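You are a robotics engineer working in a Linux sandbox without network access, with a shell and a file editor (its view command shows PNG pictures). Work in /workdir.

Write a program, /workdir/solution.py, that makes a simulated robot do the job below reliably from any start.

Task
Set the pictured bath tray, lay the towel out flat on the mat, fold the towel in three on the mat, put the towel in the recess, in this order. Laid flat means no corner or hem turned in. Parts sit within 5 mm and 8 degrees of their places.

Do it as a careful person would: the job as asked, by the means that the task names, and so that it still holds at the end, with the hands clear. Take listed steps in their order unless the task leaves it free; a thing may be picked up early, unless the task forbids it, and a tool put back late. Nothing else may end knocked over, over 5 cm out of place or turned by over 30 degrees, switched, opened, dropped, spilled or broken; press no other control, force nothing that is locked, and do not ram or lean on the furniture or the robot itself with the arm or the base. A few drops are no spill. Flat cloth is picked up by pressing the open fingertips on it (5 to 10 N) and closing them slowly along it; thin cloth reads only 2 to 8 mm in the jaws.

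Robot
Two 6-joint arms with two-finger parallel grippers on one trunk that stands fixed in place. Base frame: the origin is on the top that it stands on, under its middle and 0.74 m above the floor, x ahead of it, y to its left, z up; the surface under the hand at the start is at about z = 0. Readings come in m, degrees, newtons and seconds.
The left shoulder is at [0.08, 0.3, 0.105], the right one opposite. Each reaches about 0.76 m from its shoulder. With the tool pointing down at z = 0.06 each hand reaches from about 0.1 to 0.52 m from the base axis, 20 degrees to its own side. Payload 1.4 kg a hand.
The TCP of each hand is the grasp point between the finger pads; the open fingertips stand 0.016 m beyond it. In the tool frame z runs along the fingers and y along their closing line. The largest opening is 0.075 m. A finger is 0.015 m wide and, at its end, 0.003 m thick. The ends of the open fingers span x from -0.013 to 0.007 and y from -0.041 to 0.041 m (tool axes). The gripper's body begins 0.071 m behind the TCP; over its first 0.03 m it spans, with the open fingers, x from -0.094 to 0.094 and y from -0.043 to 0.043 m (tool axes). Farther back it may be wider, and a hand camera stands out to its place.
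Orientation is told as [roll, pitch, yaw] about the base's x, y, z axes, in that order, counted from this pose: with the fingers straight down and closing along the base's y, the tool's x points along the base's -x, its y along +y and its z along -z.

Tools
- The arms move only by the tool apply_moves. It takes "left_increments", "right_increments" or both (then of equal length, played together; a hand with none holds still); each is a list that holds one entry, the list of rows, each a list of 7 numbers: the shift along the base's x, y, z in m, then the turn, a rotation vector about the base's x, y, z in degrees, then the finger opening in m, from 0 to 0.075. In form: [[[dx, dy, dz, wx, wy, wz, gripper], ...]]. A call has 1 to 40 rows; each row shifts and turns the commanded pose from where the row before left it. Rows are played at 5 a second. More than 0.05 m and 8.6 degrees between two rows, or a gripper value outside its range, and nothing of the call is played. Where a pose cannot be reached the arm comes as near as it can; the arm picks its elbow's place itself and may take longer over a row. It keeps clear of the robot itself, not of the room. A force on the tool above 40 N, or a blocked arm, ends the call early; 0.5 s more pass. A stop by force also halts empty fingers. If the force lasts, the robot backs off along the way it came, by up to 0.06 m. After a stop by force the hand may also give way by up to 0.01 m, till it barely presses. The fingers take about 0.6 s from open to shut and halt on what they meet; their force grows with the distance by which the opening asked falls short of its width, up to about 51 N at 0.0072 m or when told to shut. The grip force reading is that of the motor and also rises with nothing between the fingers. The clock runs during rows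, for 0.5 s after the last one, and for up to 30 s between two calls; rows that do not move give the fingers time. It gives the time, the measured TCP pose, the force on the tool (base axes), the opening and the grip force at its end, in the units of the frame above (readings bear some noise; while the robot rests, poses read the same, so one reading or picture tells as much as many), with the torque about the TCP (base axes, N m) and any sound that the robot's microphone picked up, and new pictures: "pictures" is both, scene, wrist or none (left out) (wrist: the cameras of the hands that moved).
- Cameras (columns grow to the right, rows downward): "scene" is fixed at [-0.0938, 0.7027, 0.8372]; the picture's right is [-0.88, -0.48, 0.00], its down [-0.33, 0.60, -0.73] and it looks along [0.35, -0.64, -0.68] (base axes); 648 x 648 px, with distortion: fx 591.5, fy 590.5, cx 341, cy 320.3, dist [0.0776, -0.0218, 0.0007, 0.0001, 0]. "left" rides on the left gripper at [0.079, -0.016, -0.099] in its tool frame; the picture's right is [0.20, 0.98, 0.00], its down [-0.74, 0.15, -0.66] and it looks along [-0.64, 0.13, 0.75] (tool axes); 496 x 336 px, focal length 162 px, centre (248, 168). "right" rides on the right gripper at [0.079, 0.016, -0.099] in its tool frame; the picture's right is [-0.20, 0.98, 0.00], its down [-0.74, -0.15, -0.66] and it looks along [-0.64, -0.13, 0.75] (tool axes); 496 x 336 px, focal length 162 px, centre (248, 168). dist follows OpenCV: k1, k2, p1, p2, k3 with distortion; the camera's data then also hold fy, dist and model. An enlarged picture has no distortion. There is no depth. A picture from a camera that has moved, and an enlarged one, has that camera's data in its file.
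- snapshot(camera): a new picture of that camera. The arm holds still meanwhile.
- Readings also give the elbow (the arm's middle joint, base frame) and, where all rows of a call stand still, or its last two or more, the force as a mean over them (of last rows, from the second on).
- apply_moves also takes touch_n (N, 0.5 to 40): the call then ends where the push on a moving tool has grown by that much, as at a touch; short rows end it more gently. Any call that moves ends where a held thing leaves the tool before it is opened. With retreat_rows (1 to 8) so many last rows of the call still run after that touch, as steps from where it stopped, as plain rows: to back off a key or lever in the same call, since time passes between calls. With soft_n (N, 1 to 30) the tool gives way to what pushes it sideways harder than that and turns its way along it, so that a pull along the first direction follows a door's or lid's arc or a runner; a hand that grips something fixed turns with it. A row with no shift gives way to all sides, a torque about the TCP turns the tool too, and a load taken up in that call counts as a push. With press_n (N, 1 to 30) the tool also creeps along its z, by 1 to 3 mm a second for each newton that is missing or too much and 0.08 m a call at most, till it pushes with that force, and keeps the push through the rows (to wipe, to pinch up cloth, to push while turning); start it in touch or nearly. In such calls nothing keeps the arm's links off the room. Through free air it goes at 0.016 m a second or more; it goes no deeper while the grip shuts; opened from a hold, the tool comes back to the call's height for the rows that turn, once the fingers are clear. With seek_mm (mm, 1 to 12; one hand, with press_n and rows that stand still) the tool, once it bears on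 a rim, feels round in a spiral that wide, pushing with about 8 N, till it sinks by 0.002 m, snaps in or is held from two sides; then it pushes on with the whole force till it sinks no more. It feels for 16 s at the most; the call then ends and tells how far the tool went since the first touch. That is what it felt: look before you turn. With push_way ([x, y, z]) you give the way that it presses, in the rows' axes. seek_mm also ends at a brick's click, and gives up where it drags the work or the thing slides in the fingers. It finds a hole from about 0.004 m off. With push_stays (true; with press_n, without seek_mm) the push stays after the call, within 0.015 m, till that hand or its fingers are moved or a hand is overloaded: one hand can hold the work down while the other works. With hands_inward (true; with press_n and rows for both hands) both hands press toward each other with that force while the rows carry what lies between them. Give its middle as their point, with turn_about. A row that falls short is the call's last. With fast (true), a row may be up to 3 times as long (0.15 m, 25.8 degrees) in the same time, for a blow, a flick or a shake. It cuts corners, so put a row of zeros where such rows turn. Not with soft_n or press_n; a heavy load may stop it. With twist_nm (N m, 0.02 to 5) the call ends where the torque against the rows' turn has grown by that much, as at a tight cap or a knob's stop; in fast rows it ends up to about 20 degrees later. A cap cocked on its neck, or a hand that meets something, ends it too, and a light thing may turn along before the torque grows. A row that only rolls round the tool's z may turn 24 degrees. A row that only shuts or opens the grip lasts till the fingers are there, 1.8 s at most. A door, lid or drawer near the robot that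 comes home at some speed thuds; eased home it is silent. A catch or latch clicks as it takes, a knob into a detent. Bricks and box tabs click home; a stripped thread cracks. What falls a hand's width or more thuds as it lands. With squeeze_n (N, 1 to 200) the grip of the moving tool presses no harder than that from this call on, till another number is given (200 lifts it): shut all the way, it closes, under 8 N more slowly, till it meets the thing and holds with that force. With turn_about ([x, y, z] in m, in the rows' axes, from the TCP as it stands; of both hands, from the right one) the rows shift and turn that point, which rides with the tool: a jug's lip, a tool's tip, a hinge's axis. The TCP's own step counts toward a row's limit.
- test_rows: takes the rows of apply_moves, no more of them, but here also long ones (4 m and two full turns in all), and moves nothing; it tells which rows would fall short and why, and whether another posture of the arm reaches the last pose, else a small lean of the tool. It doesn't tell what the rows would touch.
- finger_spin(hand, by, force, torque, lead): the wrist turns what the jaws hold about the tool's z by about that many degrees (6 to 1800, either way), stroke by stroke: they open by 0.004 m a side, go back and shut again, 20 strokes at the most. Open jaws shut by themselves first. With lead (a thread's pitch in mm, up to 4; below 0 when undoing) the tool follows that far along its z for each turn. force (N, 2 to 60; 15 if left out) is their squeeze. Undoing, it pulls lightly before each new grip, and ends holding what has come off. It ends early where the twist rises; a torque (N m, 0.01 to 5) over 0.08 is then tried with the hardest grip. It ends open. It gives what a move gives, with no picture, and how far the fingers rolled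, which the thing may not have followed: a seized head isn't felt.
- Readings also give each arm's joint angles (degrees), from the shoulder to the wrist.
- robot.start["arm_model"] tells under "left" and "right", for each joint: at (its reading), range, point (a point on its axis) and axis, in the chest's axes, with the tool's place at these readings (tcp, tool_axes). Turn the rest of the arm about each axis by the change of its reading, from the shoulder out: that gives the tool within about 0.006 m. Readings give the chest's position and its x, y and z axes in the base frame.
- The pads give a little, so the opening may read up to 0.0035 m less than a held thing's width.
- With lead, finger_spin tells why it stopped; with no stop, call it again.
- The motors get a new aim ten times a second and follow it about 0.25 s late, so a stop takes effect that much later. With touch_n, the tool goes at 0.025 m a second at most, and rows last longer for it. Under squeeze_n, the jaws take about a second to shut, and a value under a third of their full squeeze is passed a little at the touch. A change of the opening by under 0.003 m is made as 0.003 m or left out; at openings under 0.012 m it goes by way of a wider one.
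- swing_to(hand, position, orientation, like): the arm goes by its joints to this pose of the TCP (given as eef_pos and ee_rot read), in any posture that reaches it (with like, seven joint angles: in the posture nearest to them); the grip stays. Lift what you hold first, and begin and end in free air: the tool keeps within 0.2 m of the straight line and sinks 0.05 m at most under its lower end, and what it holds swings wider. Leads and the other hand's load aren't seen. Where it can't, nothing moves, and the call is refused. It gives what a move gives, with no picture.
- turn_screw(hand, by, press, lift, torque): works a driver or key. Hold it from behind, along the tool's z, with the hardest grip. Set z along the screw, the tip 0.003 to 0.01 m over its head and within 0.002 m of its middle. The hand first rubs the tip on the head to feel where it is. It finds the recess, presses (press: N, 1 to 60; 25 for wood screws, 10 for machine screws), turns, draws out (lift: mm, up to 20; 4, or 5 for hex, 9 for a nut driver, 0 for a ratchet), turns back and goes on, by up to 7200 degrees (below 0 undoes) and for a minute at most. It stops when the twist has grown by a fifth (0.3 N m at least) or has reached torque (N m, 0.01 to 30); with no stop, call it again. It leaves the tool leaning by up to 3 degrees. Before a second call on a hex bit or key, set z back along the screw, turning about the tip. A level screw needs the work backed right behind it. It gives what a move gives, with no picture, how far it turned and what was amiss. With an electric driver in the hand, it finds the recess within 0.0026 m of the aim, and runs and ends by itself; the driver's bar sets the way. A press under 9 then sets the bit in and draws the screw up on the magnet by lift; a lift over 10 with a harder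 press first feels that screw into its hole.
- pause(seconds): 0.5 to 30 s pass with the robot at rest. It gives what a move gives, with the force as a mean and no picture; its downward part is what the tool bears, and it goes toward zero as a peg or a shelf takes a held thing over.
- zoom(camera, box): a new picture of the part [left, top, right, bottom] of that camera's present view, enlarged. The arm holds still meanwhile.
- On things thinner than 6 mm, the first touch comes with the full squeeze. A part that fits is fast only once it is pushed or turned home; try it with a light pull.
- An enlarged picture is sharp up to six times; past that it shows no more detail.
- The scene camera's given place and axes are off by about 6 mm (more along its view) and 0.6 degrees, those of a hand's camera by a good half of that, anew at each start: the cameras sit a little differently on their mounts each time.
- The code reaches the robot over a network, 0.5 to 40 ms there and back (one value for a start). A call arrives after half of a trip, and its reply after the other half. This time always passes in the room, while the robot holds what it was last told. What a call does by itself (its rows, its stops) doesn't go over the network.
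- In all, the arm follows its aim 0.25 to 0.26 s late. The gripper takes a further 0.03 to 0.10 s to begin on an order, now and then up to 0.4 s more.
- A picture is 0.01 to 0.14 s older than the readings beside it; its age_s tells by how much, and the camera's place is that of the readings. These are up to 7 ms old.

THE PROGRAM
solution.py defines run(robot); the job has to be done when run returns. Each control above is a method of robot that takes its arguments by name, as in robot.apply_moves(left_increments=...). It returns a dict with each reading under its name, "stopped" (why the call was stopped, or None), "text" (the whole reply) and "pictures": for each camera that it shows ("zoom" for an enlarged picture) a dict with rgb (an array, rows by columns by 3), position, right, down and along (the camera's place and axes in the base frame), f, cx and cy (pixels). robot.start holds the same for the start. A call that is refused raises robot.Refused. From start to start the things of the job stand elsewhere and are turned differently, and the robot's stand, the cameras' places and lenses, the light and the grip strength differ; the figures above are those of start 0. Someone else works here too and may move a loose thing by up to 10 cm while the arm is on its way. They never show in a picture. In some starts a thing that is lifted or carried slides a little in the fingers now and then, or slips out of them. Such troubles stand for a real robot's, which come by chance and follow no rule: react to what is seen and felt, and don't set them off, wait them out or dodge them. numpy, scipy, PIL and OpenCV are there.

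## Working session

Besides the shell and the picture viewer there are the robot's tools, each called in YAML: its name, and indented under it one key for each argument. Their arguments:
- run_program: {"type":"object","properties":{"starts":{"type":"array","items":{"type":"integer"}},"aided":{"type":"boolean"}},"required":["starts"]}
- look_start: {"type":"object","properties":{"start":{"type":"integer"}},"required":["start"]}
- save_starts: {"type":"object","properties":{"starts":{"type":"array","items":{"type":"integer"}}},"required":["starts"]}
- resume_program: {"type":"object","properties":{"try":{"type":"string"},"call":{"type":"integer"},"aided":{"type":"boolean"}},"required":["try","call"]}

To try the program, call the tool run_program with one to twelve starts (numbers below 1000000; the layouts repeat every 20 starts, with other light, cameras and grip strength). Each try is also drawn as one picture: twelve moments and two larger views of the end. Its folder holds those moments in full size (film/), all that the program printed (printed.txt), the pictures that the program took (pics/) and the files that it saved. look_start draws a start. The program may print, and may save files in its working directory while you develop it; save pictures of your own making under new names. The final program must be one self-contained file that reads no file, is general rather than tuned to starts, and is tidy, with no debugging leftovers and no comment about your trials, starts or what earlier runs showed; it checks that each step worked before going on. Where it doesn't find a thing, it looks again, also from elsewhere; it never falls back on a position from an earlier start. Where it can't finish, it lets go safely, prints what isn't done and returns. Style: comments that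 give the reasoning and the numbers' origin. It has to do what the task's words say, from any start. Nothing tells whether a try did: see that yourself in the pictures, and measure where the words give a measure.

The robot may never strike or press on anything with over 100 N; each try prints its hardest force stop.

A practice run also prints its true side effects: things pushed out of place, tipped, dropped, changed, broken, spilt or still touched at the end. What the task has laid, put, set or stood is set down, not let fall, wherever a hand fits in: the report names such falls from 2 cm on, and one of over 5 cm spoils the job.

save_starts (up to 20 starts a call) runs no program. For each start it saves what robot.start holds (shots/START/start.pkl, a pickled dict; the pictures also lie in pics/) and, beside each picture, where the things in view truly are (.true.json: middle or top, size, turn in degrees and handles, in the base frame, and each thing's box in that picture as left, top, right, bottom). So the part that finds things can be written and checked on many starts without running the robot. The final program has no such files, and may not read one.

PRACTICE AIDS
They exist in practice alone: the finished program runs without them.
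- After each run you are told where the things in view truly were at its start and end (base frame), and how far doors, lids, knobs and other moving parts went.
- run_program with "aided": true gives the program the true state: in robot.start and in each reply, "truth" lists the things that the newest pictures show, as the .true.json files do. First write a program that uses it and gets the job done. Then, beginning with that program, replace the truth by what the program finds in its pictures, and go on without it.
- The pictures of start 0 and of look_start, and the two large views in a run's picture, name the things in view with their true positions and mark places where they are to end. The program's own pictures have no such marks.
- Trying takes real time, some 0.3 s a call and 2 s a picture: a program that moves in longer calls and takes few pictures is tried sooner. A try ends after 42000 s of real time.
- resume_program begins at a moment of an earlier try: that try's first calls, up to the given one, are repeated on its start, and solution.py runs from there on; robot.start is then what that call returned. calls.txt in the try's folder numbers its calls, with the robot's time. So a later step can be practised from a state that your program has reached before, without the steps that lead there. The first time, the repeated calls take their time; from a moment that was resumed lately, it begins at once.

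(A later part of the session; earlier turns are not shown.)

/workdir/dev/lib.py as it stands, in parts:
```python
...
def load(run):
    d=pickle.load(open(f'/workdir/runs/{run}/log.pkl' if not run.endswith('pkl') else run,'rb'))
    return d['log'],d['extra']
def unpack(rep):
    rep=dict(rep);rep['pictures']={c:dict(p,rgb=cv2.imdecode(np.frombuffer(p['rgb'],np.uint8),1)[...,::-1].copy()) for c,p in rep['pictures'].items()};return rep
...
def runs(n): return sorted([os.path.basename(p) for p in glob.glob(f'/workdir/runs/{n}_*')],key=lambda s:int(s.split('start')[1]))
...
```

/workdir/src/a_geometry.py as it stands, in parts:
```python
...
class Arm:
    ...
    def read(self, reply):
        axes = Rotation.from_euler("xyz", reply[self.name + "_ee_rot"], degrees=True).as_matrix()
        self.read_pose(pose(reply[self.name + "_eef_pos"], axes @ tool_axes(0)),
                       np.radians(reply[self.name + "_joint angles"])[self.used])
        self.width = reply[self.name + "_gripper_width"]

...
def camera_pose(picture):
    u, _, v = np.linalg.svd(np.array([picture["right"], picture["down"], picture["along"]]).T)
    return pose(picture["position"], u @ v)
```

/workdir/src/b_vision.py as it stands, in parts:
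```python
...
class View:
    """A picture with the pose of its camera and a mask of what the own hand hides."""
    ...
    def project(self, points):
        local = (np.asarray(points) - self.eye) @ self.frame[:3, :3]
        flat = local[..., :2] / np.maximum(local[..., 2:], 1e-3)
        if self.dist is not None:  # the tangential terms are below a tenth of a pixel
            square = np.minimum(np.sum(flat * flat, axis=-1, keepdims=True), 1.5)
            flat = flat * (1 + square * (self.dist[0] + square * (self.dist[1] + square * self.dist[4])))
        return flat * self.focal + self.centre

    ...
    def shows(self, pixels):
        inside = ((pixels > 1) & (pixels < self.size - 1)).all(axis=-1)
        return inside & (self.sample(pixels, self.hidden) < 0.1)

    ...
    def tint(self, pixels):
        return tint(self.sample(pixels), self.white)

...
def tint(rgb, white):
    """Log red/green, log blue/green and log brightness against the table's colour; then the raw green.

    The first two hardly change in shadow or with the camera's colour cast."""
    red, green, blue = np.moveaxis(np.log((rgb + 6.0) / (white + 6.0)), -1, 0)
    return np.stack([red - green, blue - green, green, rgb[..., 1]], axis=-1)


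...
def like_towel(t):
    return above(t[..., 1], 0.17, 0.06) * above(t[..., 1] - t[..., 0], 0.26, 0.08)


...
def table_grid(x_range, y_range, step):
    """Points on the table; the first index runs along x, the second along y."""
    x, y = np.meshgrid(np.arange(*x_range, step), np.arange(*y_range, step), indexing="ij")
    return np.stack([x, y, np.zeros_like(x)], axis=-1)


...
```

```bash
cd /workdir; cat dev/lib.py dev/t28.py dev/t24.py dev/dry.py dev/fakecloth.py dev/fake.py; grep -n "TOWEL" runs/011_start7/notes.txt | cut -c1-150
```

```text
import sys,glob,json,pickle,os,time
import numpy as np,cv2
for _f in sorted(glob.glob('/workdir/src/*.py')): exec(compile(open(_f).read(),_f,'exec'))
np.set_printoptions(precision=3,suppress=True,linewidth=170)
def start(i): return pickle.load(open(f'/workdir/shots/{i}/start.pkl','rb'))
def truth0(i):
    T={}
    for c in ['scene','left','right']:
        for t in json.load(open(f'/workdir/shots/{i}/pics/000_{c}.true.json'))['things']: T[t['name']]=t
    return T
def loadpic(path):
    c=json.load(open(path+'.json'));c['rgb']=cv2.imread(path+'.png')[...,::-1].copy();return c
def dots(view,pts,k=2,col=(255,0,0),im=None):
    if im is None: im=cv2.resize(view.rgb[...,::-1],None,fx=k,fy=k,interpolation=cv2.INTER_CUBIC)
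    for u,v in np.clip(pts,-99,9999)*k: cv2.circle(im,(int(u),int(v)),1,col,-1)
    return im
def tile(ims,cols,out='/workdir/v/s.png'):
    h=max(i.shape[0] for i in ims);w=max(i.shape[1] for i in ims);rows=-(-len(ims)//cols);c=np.zeros((rows*h,cols*w,3),np.uint8)
    for k,i in enumerate(ims): c[k//cols*h:k//cols*h+i.shape[0],k%cols*w:k%cols*w+i.shape[1]]=i
    cv2.imwrite(out,c)
def label(im,t):
    im=np.ascontiguousarray(im);cv2.putText(im,t,(3,13),0,.45,(0,0,0),3);cv2.putText(im,t,(3,13),0,.45,(0,255,255),1);return im
def load(run):
    d=pickle.load(open(f'/workdir/runs/{run}/log.pkl' if not run.endswith('pkl') else run,'rb'))
    return d['log'],d['extra']
def unpack(rep):
    rep=dict(rep);rep['pictures']={c:dict(p,rgb=cv2.imdecode(np.frombuffer(p['rgb'],np.uint8),1)[...,::-1].copy()) for c,p in rep['pictures'].items()};return rep
class Stub:
    def snapshot(s,camera): return s.rep
    def zoom(s,**k): return s.rep
def walk(run):
    """redo the calibration along a log; yields (index, arm, view, is_zoom, truth, rig)"""
    log,_=load(run);st=Stub();st.start=unpack(log[0][2]);rig=Rig(st);truth={};views=[];last={}
    for k,(name,kw,rep,wall) in enumerate(log):
        for t in rep.get('truth') or []: truth[t['name']]=dict(t,seen=k)
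        if 'left_ee_rot' in rep:
            for a in rig.arms:a.read(rep)
        if name not in('snapshot','zoom'): continue
        st.rep=rep=unpack(rep)
        if kw['camera']=='scene':
            p=list(rep['pictures'].values())[0];views.append(View(p,camera_pose(p)));yield k,None,views[-1],name=='zoom',truth,rig;continue
        arm=getattr(rig,kw['camera'])
        if name=='zoom':
            v=rig.view(arm,rep['pictures']['zoom']).at(last[arm].frame);v.fitted=last[arm].fitted;yield k,arm,v,True,truth,rig;continue
        v=last[arm]=rig.look(arm)
        if rig.survey is None:
            views.append(v)
            if arm is rig.right:
                tray=find_rectangle(views,like_wood,TRAY_HALF,TRAY_TOP);mat=find_rectangle(views,like_mat,np.full(2,MAT_HALF),0.0)
                rig.survey=Survey(rig.arms,tray,mat);rig.room=Room(rig.survey)
                for a,w in zip(rig.arms,views[-2:]):
                    w=w.at(a.camera());w.frame,w.fitted=rig.survey.locate(w,a,a.q);last[a]=w;yield k,a,w,False,truth,rig
        else: yield k,arm,v,False,truth,rig
def to_est(rig,truth):
    """transform from the true base frame to the survey's frame (through the tray)"""
    rec=truth['recess'];return rig.survey.tray@inverse(flat_pose(rec['top'][0],rec['top'][1],(rec['yaw']+90)*DEG)@pose([0,-RECESS_Y,0]))
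def overlay(v,rig,k=1):
    P=np.vstack([apply(rig.survey.tray,np.vstack([TRAY_RIM,TRAY_HOLLOWS])[:,:3]),apply(rig.survey.mat,MAT_RIM[:,:3])]);P=P[v.depth(P)>.02][::2]
    im=cv2.resize(v.rgb[...,::-1],None,fx=k,fy=k,interpolation=cv2.INTER_CUBIC)
    for u,w in np.clip(v.project(P),-9,9999)*k:
        if 0<=int(w)<im.shape[0] and 0<=int(u)<im.shape[1]: im[int(w),int(u)]=(0,0,255)
    return im
def ortho(v,xr,yr,step=.002,z=0.0):
    g=table_grid(xr,yr,step)[::-1,::-1]+z*UP;px=v.project(g);im=v.sample(px,v.rgb.astype(np.float32))*((px>0)&(px<v.size)).all(axis=-1)[...,None]
    return np.ascontiguousarray(im[...,::-1].astype(np.uint8)),lambda p:(int((g[0,0,1]-p[1])/step),int((g[0,0,0]-p[0])/step))
def runs(n): return sorted([os.path.basename(p) for p in glob.glob(f'/workdir/runs/{n}_*')],key=lambda s:int(s.split('start')[1]))
def cached():
    D=pickle.load(open('/workdir/dev/views.pkl','rb'))
    for run,L in D.items():
        for d in L:
            v=View.__new__(View);v.__dict__.update(d['view']);v.hidden=v.hidden.astype(np.float32);v.smooth=cv2.GaussianBlur(v.rgb.astype(np.float32),(0,0),.7);d['view']=v
        yield run,L
NAMES={'mouthwash':'mouthwash bottle','lotion':'lotion bottle','bath oil':'bath oil bottle','tub':'cotton bud tub','lid':'tub lid','dish':'soap dish','soap':'soap bar'}
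def draw(im,v,th,f,col,k=1):
    if v.depth(th.corners(f)).min()<.02: return
    for h in th.hulls:
        px=np.clip(v.project(apply(f,h))*k-.5,-9999,9999);cv2.polylines(im,[cv2.convexHull(px.round().astype(np.int32))],True,col,1)
def helds():
    L=pickle.load(open('/workdir/dev/held.pkl','rb'))
    for d in L:
        v=View.__new__(View);v.__dict__.update(d['view']);v.hidden=v.hidden.astype(np.float32);v.smooth=cv2.GaussianBlur(v.rgb.astype(np.float32),(0,0),.7);d['view']=v
    return L
from lib import *
# collect outlines of a run (with calibration redone) -> outl.pkl
out={}
for run in runs(sys.argv[1]):
    N=open(f'/workdir/runs/{run}/notes.txt').read().split('\n');marks={int(l[1:].split()[0]):l for l in N if 'TOWEL' in l};bad={int(l[1:].split()[0]) for l in N if 'no longer' in l}
    V=[];O=[];ims=[]
    for k,arm,v,z,truth,rig in walk(run):
        if arm is None: continue
        V.append(v.without([apply(rig.survey.tray,CARD)]))
        if k in marks:
            n=int(marks[k].split()[4]);looks=[V[-2*n:][2*i:2*i+2] for i in range(n)]
            o=Outline(looks,rig.survey.mat,CLOTH);t=truth['towel']
            O.append(dict(k=k,o=o,mat=rig.survey.mat,open=t['lies_open'],top=t['top_z'],corners=apply(to_est(rig,truth),t['own_corners']) if 'recess' in truth else None,err=[a.error.copy() for a in rig.arms],places=rig.survey.places.copy()))
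        if k in bad or k+1 in bad:
            im=dots(v,v.project(O[-1]['o'].points+CLOTH*UP),1,(0,0,255));im[v.hidden>.5]//=2;out.setdefault('ims',[]).append(label(im,f'{run[9:]}:{k} {v.fitted}'))
    out[run]=O
ims=out.pop('ims',[]);pickle.dump({r:[dict(d,o=d['o'].__dict__) for d in O] for r,O in out.items()},open(f'outl{sys.argv[1]}.pkl','wb'))
if ims: tile([ims[i] for i in (0,1,6,7,12,13,14,15,20,21) if i<len(ims)],4)
# tile: ortho view of the towel at each TOWEL note (+ optional peeks)
from lib import *
def frames(run):
    log,_=load(run);notes=open(f'/workdir/runs/{run}/notes.txt').read().split('\n')
    return log,notes
def towel_tiles(run,size=200,peeks=False,after=0,upto=9999):
    log,notes=frames(run);ims=[]
    for l in notes:
        m=re.match(r'\[(\d+) ',l)
        if not m: continue
        k=int(m.group(1))
        if not after<=k<=upto: continue
        if 'TOWEL' in l or (peeks and 'PEEK' in l):
            ks=[k]
            if 'PEEK' in l and peeks>1 and log[k+1][0]=='zoom': ks.append(k+1)
            for kk in ks:
                p=list(unpack(log[kk][2])['pictures'].values())[0];im=p['rgb'][...,::-1]
                if 'TOWEL' in l:
                    v=View(p,camera_pose(p));c=np.array([float(x) for x in re.search(r'at \[(.*?)\]',l).group(1).split()])
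                    im,_=ortho(v,(c[0]-.21,c[0]+.21),(c[1]-.21,c[1]+.21),.42/size);t=re.search(r'open ([\d.]+)',l).group(1)
                else:
                    h,w=im.shape[:2];im=cv2.resize(im[:,(w-h)//2:(w+h)//2],(size,size),interpolation=cv2.INTER_AREA);t=l.split()[-1]
                ims.append(label(im,f'{run.split("start")[1]}:{kk} {t}'))
    return ims
if __name__=='__main__':
    ims=[];cols=int(sys.argv[2]);size=int(sys.argv[3]);pk=int(sys.argv[4])
    for a in sys.argv[5:]:
        s,*r=a.split(':');t=towel_tiles(f'{sys.argv[1]}_start{s}',size,pk,*map(int,r));ims+=t+[np.zeros((size,size,3),np.uint8)]*(-len(t)%cols)
    tile(ims,cols)
from fake import *
import lib
# dry run: python3 dry.py layout exp.py
i=int(sys.argv[1]);G=globals();G.update({k:v for k,v in vars(lib).items() if not k.startswith('__')});G=vars(lib)
G['KEYS']=[np.r_[start(k)['left_eef_pos'],start(k)['right_eef_pos'],start(k)['pictures']['scene']['position']] for k in range(20)]
exec(open('/workdir/dev/rec.py').read(),G)
for f in sys.argv[2:]: exec(compile(open(f).read(),f,'exec'),G)
T=truth0(i);rec=np.array(T['recess']['top'][:2])
G['find_rectangle']=lambda v,l,h,z:np.r_[rec+([0,-.049] if z else [.005,.271]),0]
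Survey.locate=lambda s,v,a,q:(v.frame,True)
os.chdir('/tmp');t=time.process_time();G['run'](Fake(i));print('\n'.join(G['NOTES']));print('cpu',time.process_time()-t)
_O=Outline
class Outline(_O):
    n=0
    def __init__(s,looks,mat,z):
        Outline.n+=1;k=min(Outline.n,6)-1;s.z=z
        P=[[[.1,.55],[-.05,.5],[-.08,.33],[.07,.3]],[[.14,.17],[-.1,.19],[-.12,-.06],[.12,-.12]],[[.14,.15],[-.14,.15],[-.14,-.15],[.14,-.15]],
           [[.14,.15],[-.16,.15],[-.16,-.15],[.14,-.15]],[[.04,.15],[-.16,.15],[-.16,-.15],[.04,-.15]],[[.04,.15],[-.06,.15],[-.06,-.15],[.04,-.15]]][k]
        P=apply(mat,np.c_[P,np.zeros(4)]);s.points=along_outline(P,s.STEP)[0];s.area=cv2.contourArea((P[:,:2]).astype(np.float32));s.found=s.whole=True;s.cut=np.zeros((0,3));s.middle=P.mean(0);s.fit_box(heading(mat[:3,0]))
    def agrees(s,v,spot): return True
from lib import *
class Refused(Exception): pass
class Fake:
    """kinematic stand-in: checks row limits and reach"""
    Refused=Refused
    def __init__(s,i):
        s.start=start(i);s.start['truth']=list(truth0(i).values());s.arms={h:Arm(h,s.start) for h in('left','right')};s.t=0
        s.cmd={h:a.chain(a.q)[0] for h,a in s.arms.items()}
    def reply(s,stop=None):
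        r=dict(stopped=stop,text='',time_s=s.t,pictures={},truth=s.start['truth'])
        for h,a in s.arms.items():
            T=a.chain(a.q)[0];r[h+'_eef_pos']=T[:3,3];r[h+'_ee_rot']=Rotation.from_matrix(T[:3,:3]@tool_axes(0).T).as_euler('xyz',degrees=True)
            r[h+'_joint angles']=np.insert(np.degrees(a.q),2,0);r[h+'_gripper_width']=a.width;r[h+'_ft_force']=[0,0,0];r[h+'_grasp_force']=0
        return r
    def apply_moves(s,**kw):
        n=0
        for h,a in s.arms.items():
            for row in kw.get(h+'_increments',[[]])[0]:
                row=np.array(row)
                if norm(row[:3])>.05 or norm(row[3:6])>8.6 or not 0<=row[6]<=.075: raise Refused(f'row {row}')
                s.cmd[h]=nudged(s.cmd[h],np.r_[row[:3],row[3:6]*DEG]);q=a.unchain(s.cmd[h])
                if q is None or (q<a.limits[:,0]).any() or (q>a.limits[:,1]).any(): print('UNREACHABLE',h,q if q is None else np.degrees(q));return s.reply('falls short')
                a.q=np.clip(a.q,q-a.lag,q+a.lag);a.width=max(row[6],.004)
            n=max(n,len(kw.get(h+'_increments',[[]])[0]))
        assert 1<=n<=40
        s.t+=.5+.2*n;return s.reply()
    def snapshot(s,camera):
        r=s.reply();r['pictures']={camera:s.start['pictures'][camera]};return r
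    def zoom(s,camera,box):
        r=s.reply();r['pictures']={'zoom':s.start['pictures'][camera]};return r
    def pause(s,seconds): s.t+=seconds;return s.reply()
2:[21 42s] TOWEL True 1 True 0.374 size [0.213 0.254] fill 0.622 blunt 0.0631 at [0.386 0.481] 3 | open 0.39 top 0.065 (489,542,3) (482,412,3) (318,35
7:[35 78s] TOWEL True 1 True 0.823 size [0.297 0.285] fill 0.875 blunt 0.0458 at [0.387 0.069] 26 | open 0.85 top 0.031 (460,259,3) (541,19,3) (301,-9
11:[48 107s] TOWEL True 2 True 0.824 size [0.294 0.29 ] fill 0.871 blunt 0.0474 at [0.387 0.066] 25 | open 0.85 top 0.031 (460,258,3) (541,19,3) (301,
20:[71 148s] TOWEL True 1 True 0.952 size [0.298 0.299] fill 0.961 blunt 0.0137 at [0.347 0.062] 0 | open 0.98 top 0.008 (196,208,3) (486,209,3) (493,
28:[95 178s] TOWEL True 1 True 0.561 size [0.176 0.31 ] fill 0.926 blunt 0.0227 at [0.291 0.058] 2 | open 0.59 top 0.025 (197,208,3) (252,193,15) (259
35:[121 211s] TOWEL True 3 True 0.318 size [0.152 0.386] fill 0.486 blunt 0.0586 at [ 0.077 -0.042] -1 | open 0.27 top 0.046 (316,206,43) (361,200,22)
```

```bash
cd /workdir/dev; cat > t30.py <<'E'
from lib import *
for run in runs('011'):
    log,_=load(run);N=open(f'/workdir/runs/{run}/notes.txt').read().split('\n');marks=[int(l[1:].split()[0]) for l in N if 'TOWEL' in l]
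    casts=[]
    for k in marks[1:5:3]:
        p=list(unpack(log[k-1][2])['pictures'].values())[0];v=View(p,camera_pose(p),casts)
        g=table_grid((0,.7),(-.2,.7),.004);px=v.project(g);t=v.tint(px);ok=v.shows(px)
        tw=like_towel(t)>.5
        a=t[ok&tw&(g[...,0]>.25)];b=t[ok&(g[...,0]<.1)&(g[...,0]>.0)&(like_towel(t)>.02)]
        if len(a)>10 and len(b)>10: print(run[9:],k,v.white.round(),'towel',np.median(a,0)[:3].round(2),np.percentile(a[:,2],[5,25]).round(2),'strip',np.median(b,0)[:3].round(2),np.percentile(b[:,2],[75,95]).round(2),round((like_towel(b)>.5).mean(),2))
E
python3 t30.py
```

```text
0 35 [226. 220. 193.] towel [-0.21  0.24 -0.  ] [-0.14 -0.05] strip [-0.15  0.24 -0.67] [-0.54 -0.5 ] 0.9
1 35 [200. 183. 154.] towel [-0.22  0.26 -0.1 ] [-0.24 -0.15] strip [-0.13  0.25 -0.5 ] [-0.45 -0.41] 0.92
1 68 [207. 189. 160.] towel [-0.22  0.26 -0.08] [-0.26 -0.11] strip [-0.14  0.25 -0.54] [-0.51 -0.39] 0.87
2 37 [209. 208. 190.] towel [-0.23  0.24 -0.12] [-0.25 -0.16] strip [-0.17  0.26 -0.76] [-0.71 -0.65] 0.95
4 35 [206. 185. 153.] towel [-0.22  0.25  0.04] [-0.03  0.02] strip [-0.13  0.24 -0.5 ] [-0.43 -0.33] 0.89
5 38 [216. 209. 182.] towel [-0.22  0.23 -0.24] [-0.41 -0.29] strip [-0.14  0.22 -0.64] [-0.53 -0.5 ] 0.93
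5 75 [211. 205. 176.] towel [-0.21  0.24  0.  ] [-0.11 -0.03] strip [-0.13  0.23 -0.44] [-0.4  -0.33] 0.88
7 35 [223. 220. 189.] towel [-0.2   0.22  0.06] [-0.04  0.04] strip [-0.13  0.23 -0.54] [-0.52 -0.49] 0.92
7 95 [223. 220. 189.] towel [-0.21  0.24  0.02] [-0.08 -0.02] strip [-0.07  0.15 -0.6 ] [-0.53 -0.47] 0.1
8 36 [225. 195. 161.] towel [-0.21  0.25 -0.03] [-0.14 -0.06] strip [-0.13  0.24 -0.61] [-0.58 -0.55] 0.91
8 66 [211. 183. 151.] towel [-0.21  0.25  0.05] [-0.04  0.03] strip [-0.12  0.23 -0.4 ] [-0.36 -0.28] 0.89
9 35 [208. 190. 161.] towel [-0.22  0.25 -0.05] [-0.27 -0.13] strip [-0.13  0.23 -0.66] [-0.6  -0.52] 0.83
9 108 [193. 176. 149.] towel [-0.22  0.25 -0.1 ] [-0.19 -0.12] strip [-0.14  0.24 -0.56] [-0.53 -0.42] 0.86
10 36 [182. 179. 163.] towel [-0.22  0.25 -0.11] [-0.23 -0.14] strip [-0.15  0.25 -0.7 ] [-0.62 -0.58] 0.94
10 72 [165. 162. 146.] towel [-0.22  0.25 -0.02] [-0.21 -0.07] strip [-0.14  0.24 -0.47] [-0.42 -0.34] 0.95
11 35 [217. 201. 167.] towel [-0.21  0.25 -0.  ] [-0.13 -0.04] strip [-0.13  0.24 -0.57] [-0.52 -0.47] 0.86
```

```bash
cd /workdir/dev; for s in 2 5 8 11; do grep -n "FLAT\|FOLDED" ../runs/011_start$s/notes.txt | cut -c1-40; done; grep -A40 FLAT ../runs/011_start8/notes.txt | cut -c1-230
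```

```text
49:[149 292s] FLAT
64:[204 384s] FOLDED
[149 292s] FLAT
[149 292s] pinch {'left': (array([0.489, 0.21 ]), -85, 0, -1.0, 0.034), 'right': (array([ 0.511, -0.056]), -265, 20, -1.0, 0.034)}
[159 308s] pressed l: tip[496. 207.   5.] F[3.5, -1.5, 3.8] w0.0342 r: tip[507. -57.   4.] F[5.6, 1.2, 6.0] w0.0338
[160 310s] shut l: tip[496. 207.   3.] F[4.3, -1.8, 8.8] w0.0034 r: tip[511. -55.   3.] F[4.3, 1.5, 8.8] w0.003
[165 317s] PEEK folded
[167 318s] released l: tip[336. 193.  19.] F[1.9, 0.2, -0.5] w0.0346 r: tip[345. -73.  16.] F[3.0, 2.5, 0.7] w0.0338
[168 318s] PEEK opened
[178 338s] TOWEL True 2 True 0.606 size [0.192 0.3  ] fill 0.944 blunt 0.0307 at [0.316 0.06 ] 4 | open 0.65 top 0.017 (214,203,4) (307,201,17) (324,-88,17) (236,-87,7)
[178 338s] pinch {'left': (array([0.232, 0.191]), -86, 0, -1.0, 0.034), 'right': (array([ 0.249, -0.081]), -266, 0, -1.0, 0.034)}
[189 359s] pressed l: tip[229. 193.   3.] F[-0.8, -0.4, 8.3] w0.0346 r: tip[248. -83.   2.] F[0.0, 0.5, 2.7] w0.0338
[190 362s] shut l: tip[236. 193.   3.] F[-1.0, 0.8, 9.4] w0.0038 r: tip[254. -82.   1.] F[0.6, 1.6, 8.8] w0.0023
[195 368s] PEEK folded
[197 374s] released l: tip[388. 203.  18.] F[-0.2, 0.4, -0.6] w0.0338 r: tip[407. -72.  19.] F[0.4, 0.6, -1.6] w0.0346
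[198 374s] PEEK opened
[204 384s] TOWEL True 1 True 0.322 size [0.102 0.307] fill 0.93 blunt 0.0121 at [0.369 0.06 ] 4 | open 0.36 top 0.03 (386,216,30) (322,204,22) (349,-88,25) (414,-74,19)
[204 384s] FOLDED
[204 384s]   carry -1.5707963267948966 1.8
[204 384s] pinch {'left': (array([0.358, 0.201]), 4, 0, 0.0, 0.045), 'right': (array([ 0.38 , -0.081]), 4, 0, 0.0, 0.045)}
[214 400s] pressed l: tip[361. 199.  10.] F[2.6, -0.4, 3.0] w0.0448 r: tip[382. -77.   9.] F[4.6, 1.6, 1.8] w0.0452
[215 402s] shut l: tip[365. 182.  10.] F[-3.3, 3.2, 6.7] w0.0065 r: tip[384. -62.  11.] F[-3.8, -4.0, 3.9] w0.0042
[217 403s] PEEK lifted
[222 408s] PEEK over
[226 413s] in l: tip[ 476. -191.   21.] F[4.3, -4.9, 5.5] w0.0042 r: tip[ 230. -192.   18.] F[-3.9, -0.8, 4.3] w0.0038
[227 414s] released l: tip[ 488. -186.   26.] F[2.9, -5.1, 5.5] w0.0445 r: tip[ 224. -189.   18.] F[2.3, -0.3, 1.7] w0.0452
[232 424s] TOWEL True 1 True 0.352 size [0.298 0.116] fill 0.92 blunt 0.0141 at [ 0.355 -0.18 ] 2 | open 0.35 top 0.036 (506,-217,29) (501,-157,15) (206,-145,23) (219,-224,29)
```

```bash
cd /workdir/dev; python3 t24.py 011 5 300 2 8:149; for s in 2 5 11; do grep -n "TOWEL\|TROUBLE" ../runs/011_start$s/notes.txt | cut -c1-130; done
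```

```text
2:[22 39s] TOWEL True 1 True 0.234 size [0.138 0.225] fill 0.678 blunt 0.0686 at [0.404 0.349] -2 | open 0.25 top 0.08 (472,440,3)
7:[37 76s] TOWEL True 1 True 0.434 size [0.305 0.225] fill 0.568 blunt 0.139 at [0.367 0.076] 46 | open 0.46 top 0.04 (418,240,3) 
12:[47 96s] TROUBLE a move was cut short by the robot's guard
13:[60 113s] TOWEL True 2 True 0.463 size [0.296 0.232] fill 0.607 blunt 0.1319 at [0.372 0.075] 44 | open 0.5 top 0.04 (424,238,3
23:[87 165s] TOWEL True 1 True 0.909 size [0.295 0.297] fill 0.935 blunt 0.0235 at [0.366 0.063] 3 | open 0.94 top 0.03 (213,203,3
32:[109 201s] TOWEL True 1 True 0.909 size [0.289 0.299] fill 0.945 blunt 0.015 at [0.335 0.069] 2 | open 0.94 top 0.023 (192,202,
42:[133 248s] TOWEL True 1 True 0.791 size [0.257 0.308] fill 0.899 blunt 0.0206 at [0.385 0.068] 0 | open 0.82 top 0.034 (276,-84
47:[147 275s] TOWEL True 1 True 0.954 size [0.299 0.298] fill 0.962 blunt 0.0108 at [0.339 0.303] -41 | open 1.0 top 0.008 (136,29
52:[161 304s] TOWEL True 1 True 0.936 size [0.302 0.297] fill 0.941 blunt 0.02 at [0.336 0.095] 41 | open 0.98 top 0.023 (132,114,
61:[182 344s] TOWEL True 1 True 0.831 size [0.277 0.299] fill 0.902 blunt 0.0331 at [0.345 0.07 ] 4 | open 0.85 top 0.034 (215,-83
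2:[21 44s] TOWEL True 1 True 0.251 size [0.147 0.212] fill 0.724 blunt 0.0543 at [0.491 0.347] 4 | open 0.26 top 0.082 (562,428,3)
7:[38 84s] TOWEL True 1 True 0.409 size [0.18  0.324] fill 0.632 blunt 0.0749 at [0.406 0.052] -22 | open 0.44 top 0.047 (469,203,
10:[43 96s] TROUBLE the towel is no longer where it was
11:[51 108s] TOWEL True 1 True 0.411 size [0.18  0.325] fill 0.631 blunt 0.0759 at [0.406 0.053] -22 | open 0.44 top 0.047 (469,20
14:[55 113s] TROUBLE the towel is no longer where it was
15:[63 125s] TOWEL True 1 True 0.411 size [0.18  0.325] fill 0.63 blunt 0.0765 at [0.407 0.054] -22 | open 0.44 top 0.047 (470,204
18:[67 131s] TROUBLE the towel is no longer where it was
19:[75 143s] TOWEL True 1 True 0.41 size [0.18  0.325] fill 0.63 blunt 0.076 at [0.406 0.054] -22 | open 0.44 top 0.047 (470,204,1
24:[90 179s] TOWEL True 1 True 0.475 size [0.195 0.336] fill 0.653 blunt 0.0886 at [0.384 0.349] 20 | open 0.51 top 0.042 (321,505
29:[104 220s] TOWEL True 1 True 0.554 size [0.214 0.316] fill 0.736 blunt 0.0858 at [0.331 0.067] 31 | open 0.58 top 0.03 (337,251
38:[129 264s] TOWEL True 1 True 0.948 size [0.296 0.299] fill 0.965 blunt 0.0154 at [0.371 0.052] 1 | open 0.98 top 0.011 (515,204
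47:[148 299s] TOWEL True 1 True 0.938 size [0.296 0.3  ] fill 0.949 blunt 0.0142 at [0.343 0.054] -1 | open 0.97 top 0.016 (493,19
2:[21 36s] TOWEL True 1 True 0.37 size [0.209 0.265] fill 0.6 blunt 0.1004 at [0.388 0.421] -20 | open 0.39 top 0.057 (518,464,3) 
7:[35 66s] TOWEL True 1 True 0.81 size [0.287 0.297] fill 0.856 blunt 0.0439 at [0.397 0.073] 23 | open 0.84 top 0.029 (469,265,3)
10:[37 77s] TROUBLE a move was cut short by the robot's guard
11:[47 98s] TOWEL True 2 True 0.803 size [0.284 0.298] fill 0.852 blunt 0.0451 at [0.397 0.072] 23 | open 0.84 top 0.029 (470,264,
14:[49 110s] TROUBLE a move was cut short by the robot's guard
15:[61 134s] TOWEL True 2 True 0.803 size [0.283 0.298] fill 0.857 blunt 0.0451 at [0.398 0.073] 23 | open 0.84 top 0.029 (471,264
18:[63 145s] TROUBLE a move was cut short by the robot's guard
19:[75 169s] TOWEL True 2 True 0.803 size [0.285 0.298] fill 0.851 blunt 0.0453 at [0.397 0.072] 23 | open 0.84 top 0.029 (471,264
24:[89 200s] TOWEL True 1 True 0.9 size [0.303 0.291] fill 0.92 blunt 0.0268 at [0.358 0.31 ] -34 | open 0.94 top 0.019 (322,511,9
29:[106 231s] TOWEL True 1 True 0.882 size [0.295 0.302] fill 0.89 blunt 0.0312 at [0.344 0.095] 40 | open 0.92 top 0.024 (361,301
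39:[127 270s] TOWEL True 1 True 0.945 size [0.296 0.304] fill 0.945 blunt 0.0194 at [0.339 0.04 ] -1 | open 0.98 top 0.013 (195,19
44:[131 277s] TROUBLE the towel is no longer where it was
45:[139 291s] TOWEL True 1 True 0.947 size [0.297 0.305] fill 0.941 blunt 0.0198 at [0.34  0.039] -1 | open 0.98 top 0.013 (195,19
```

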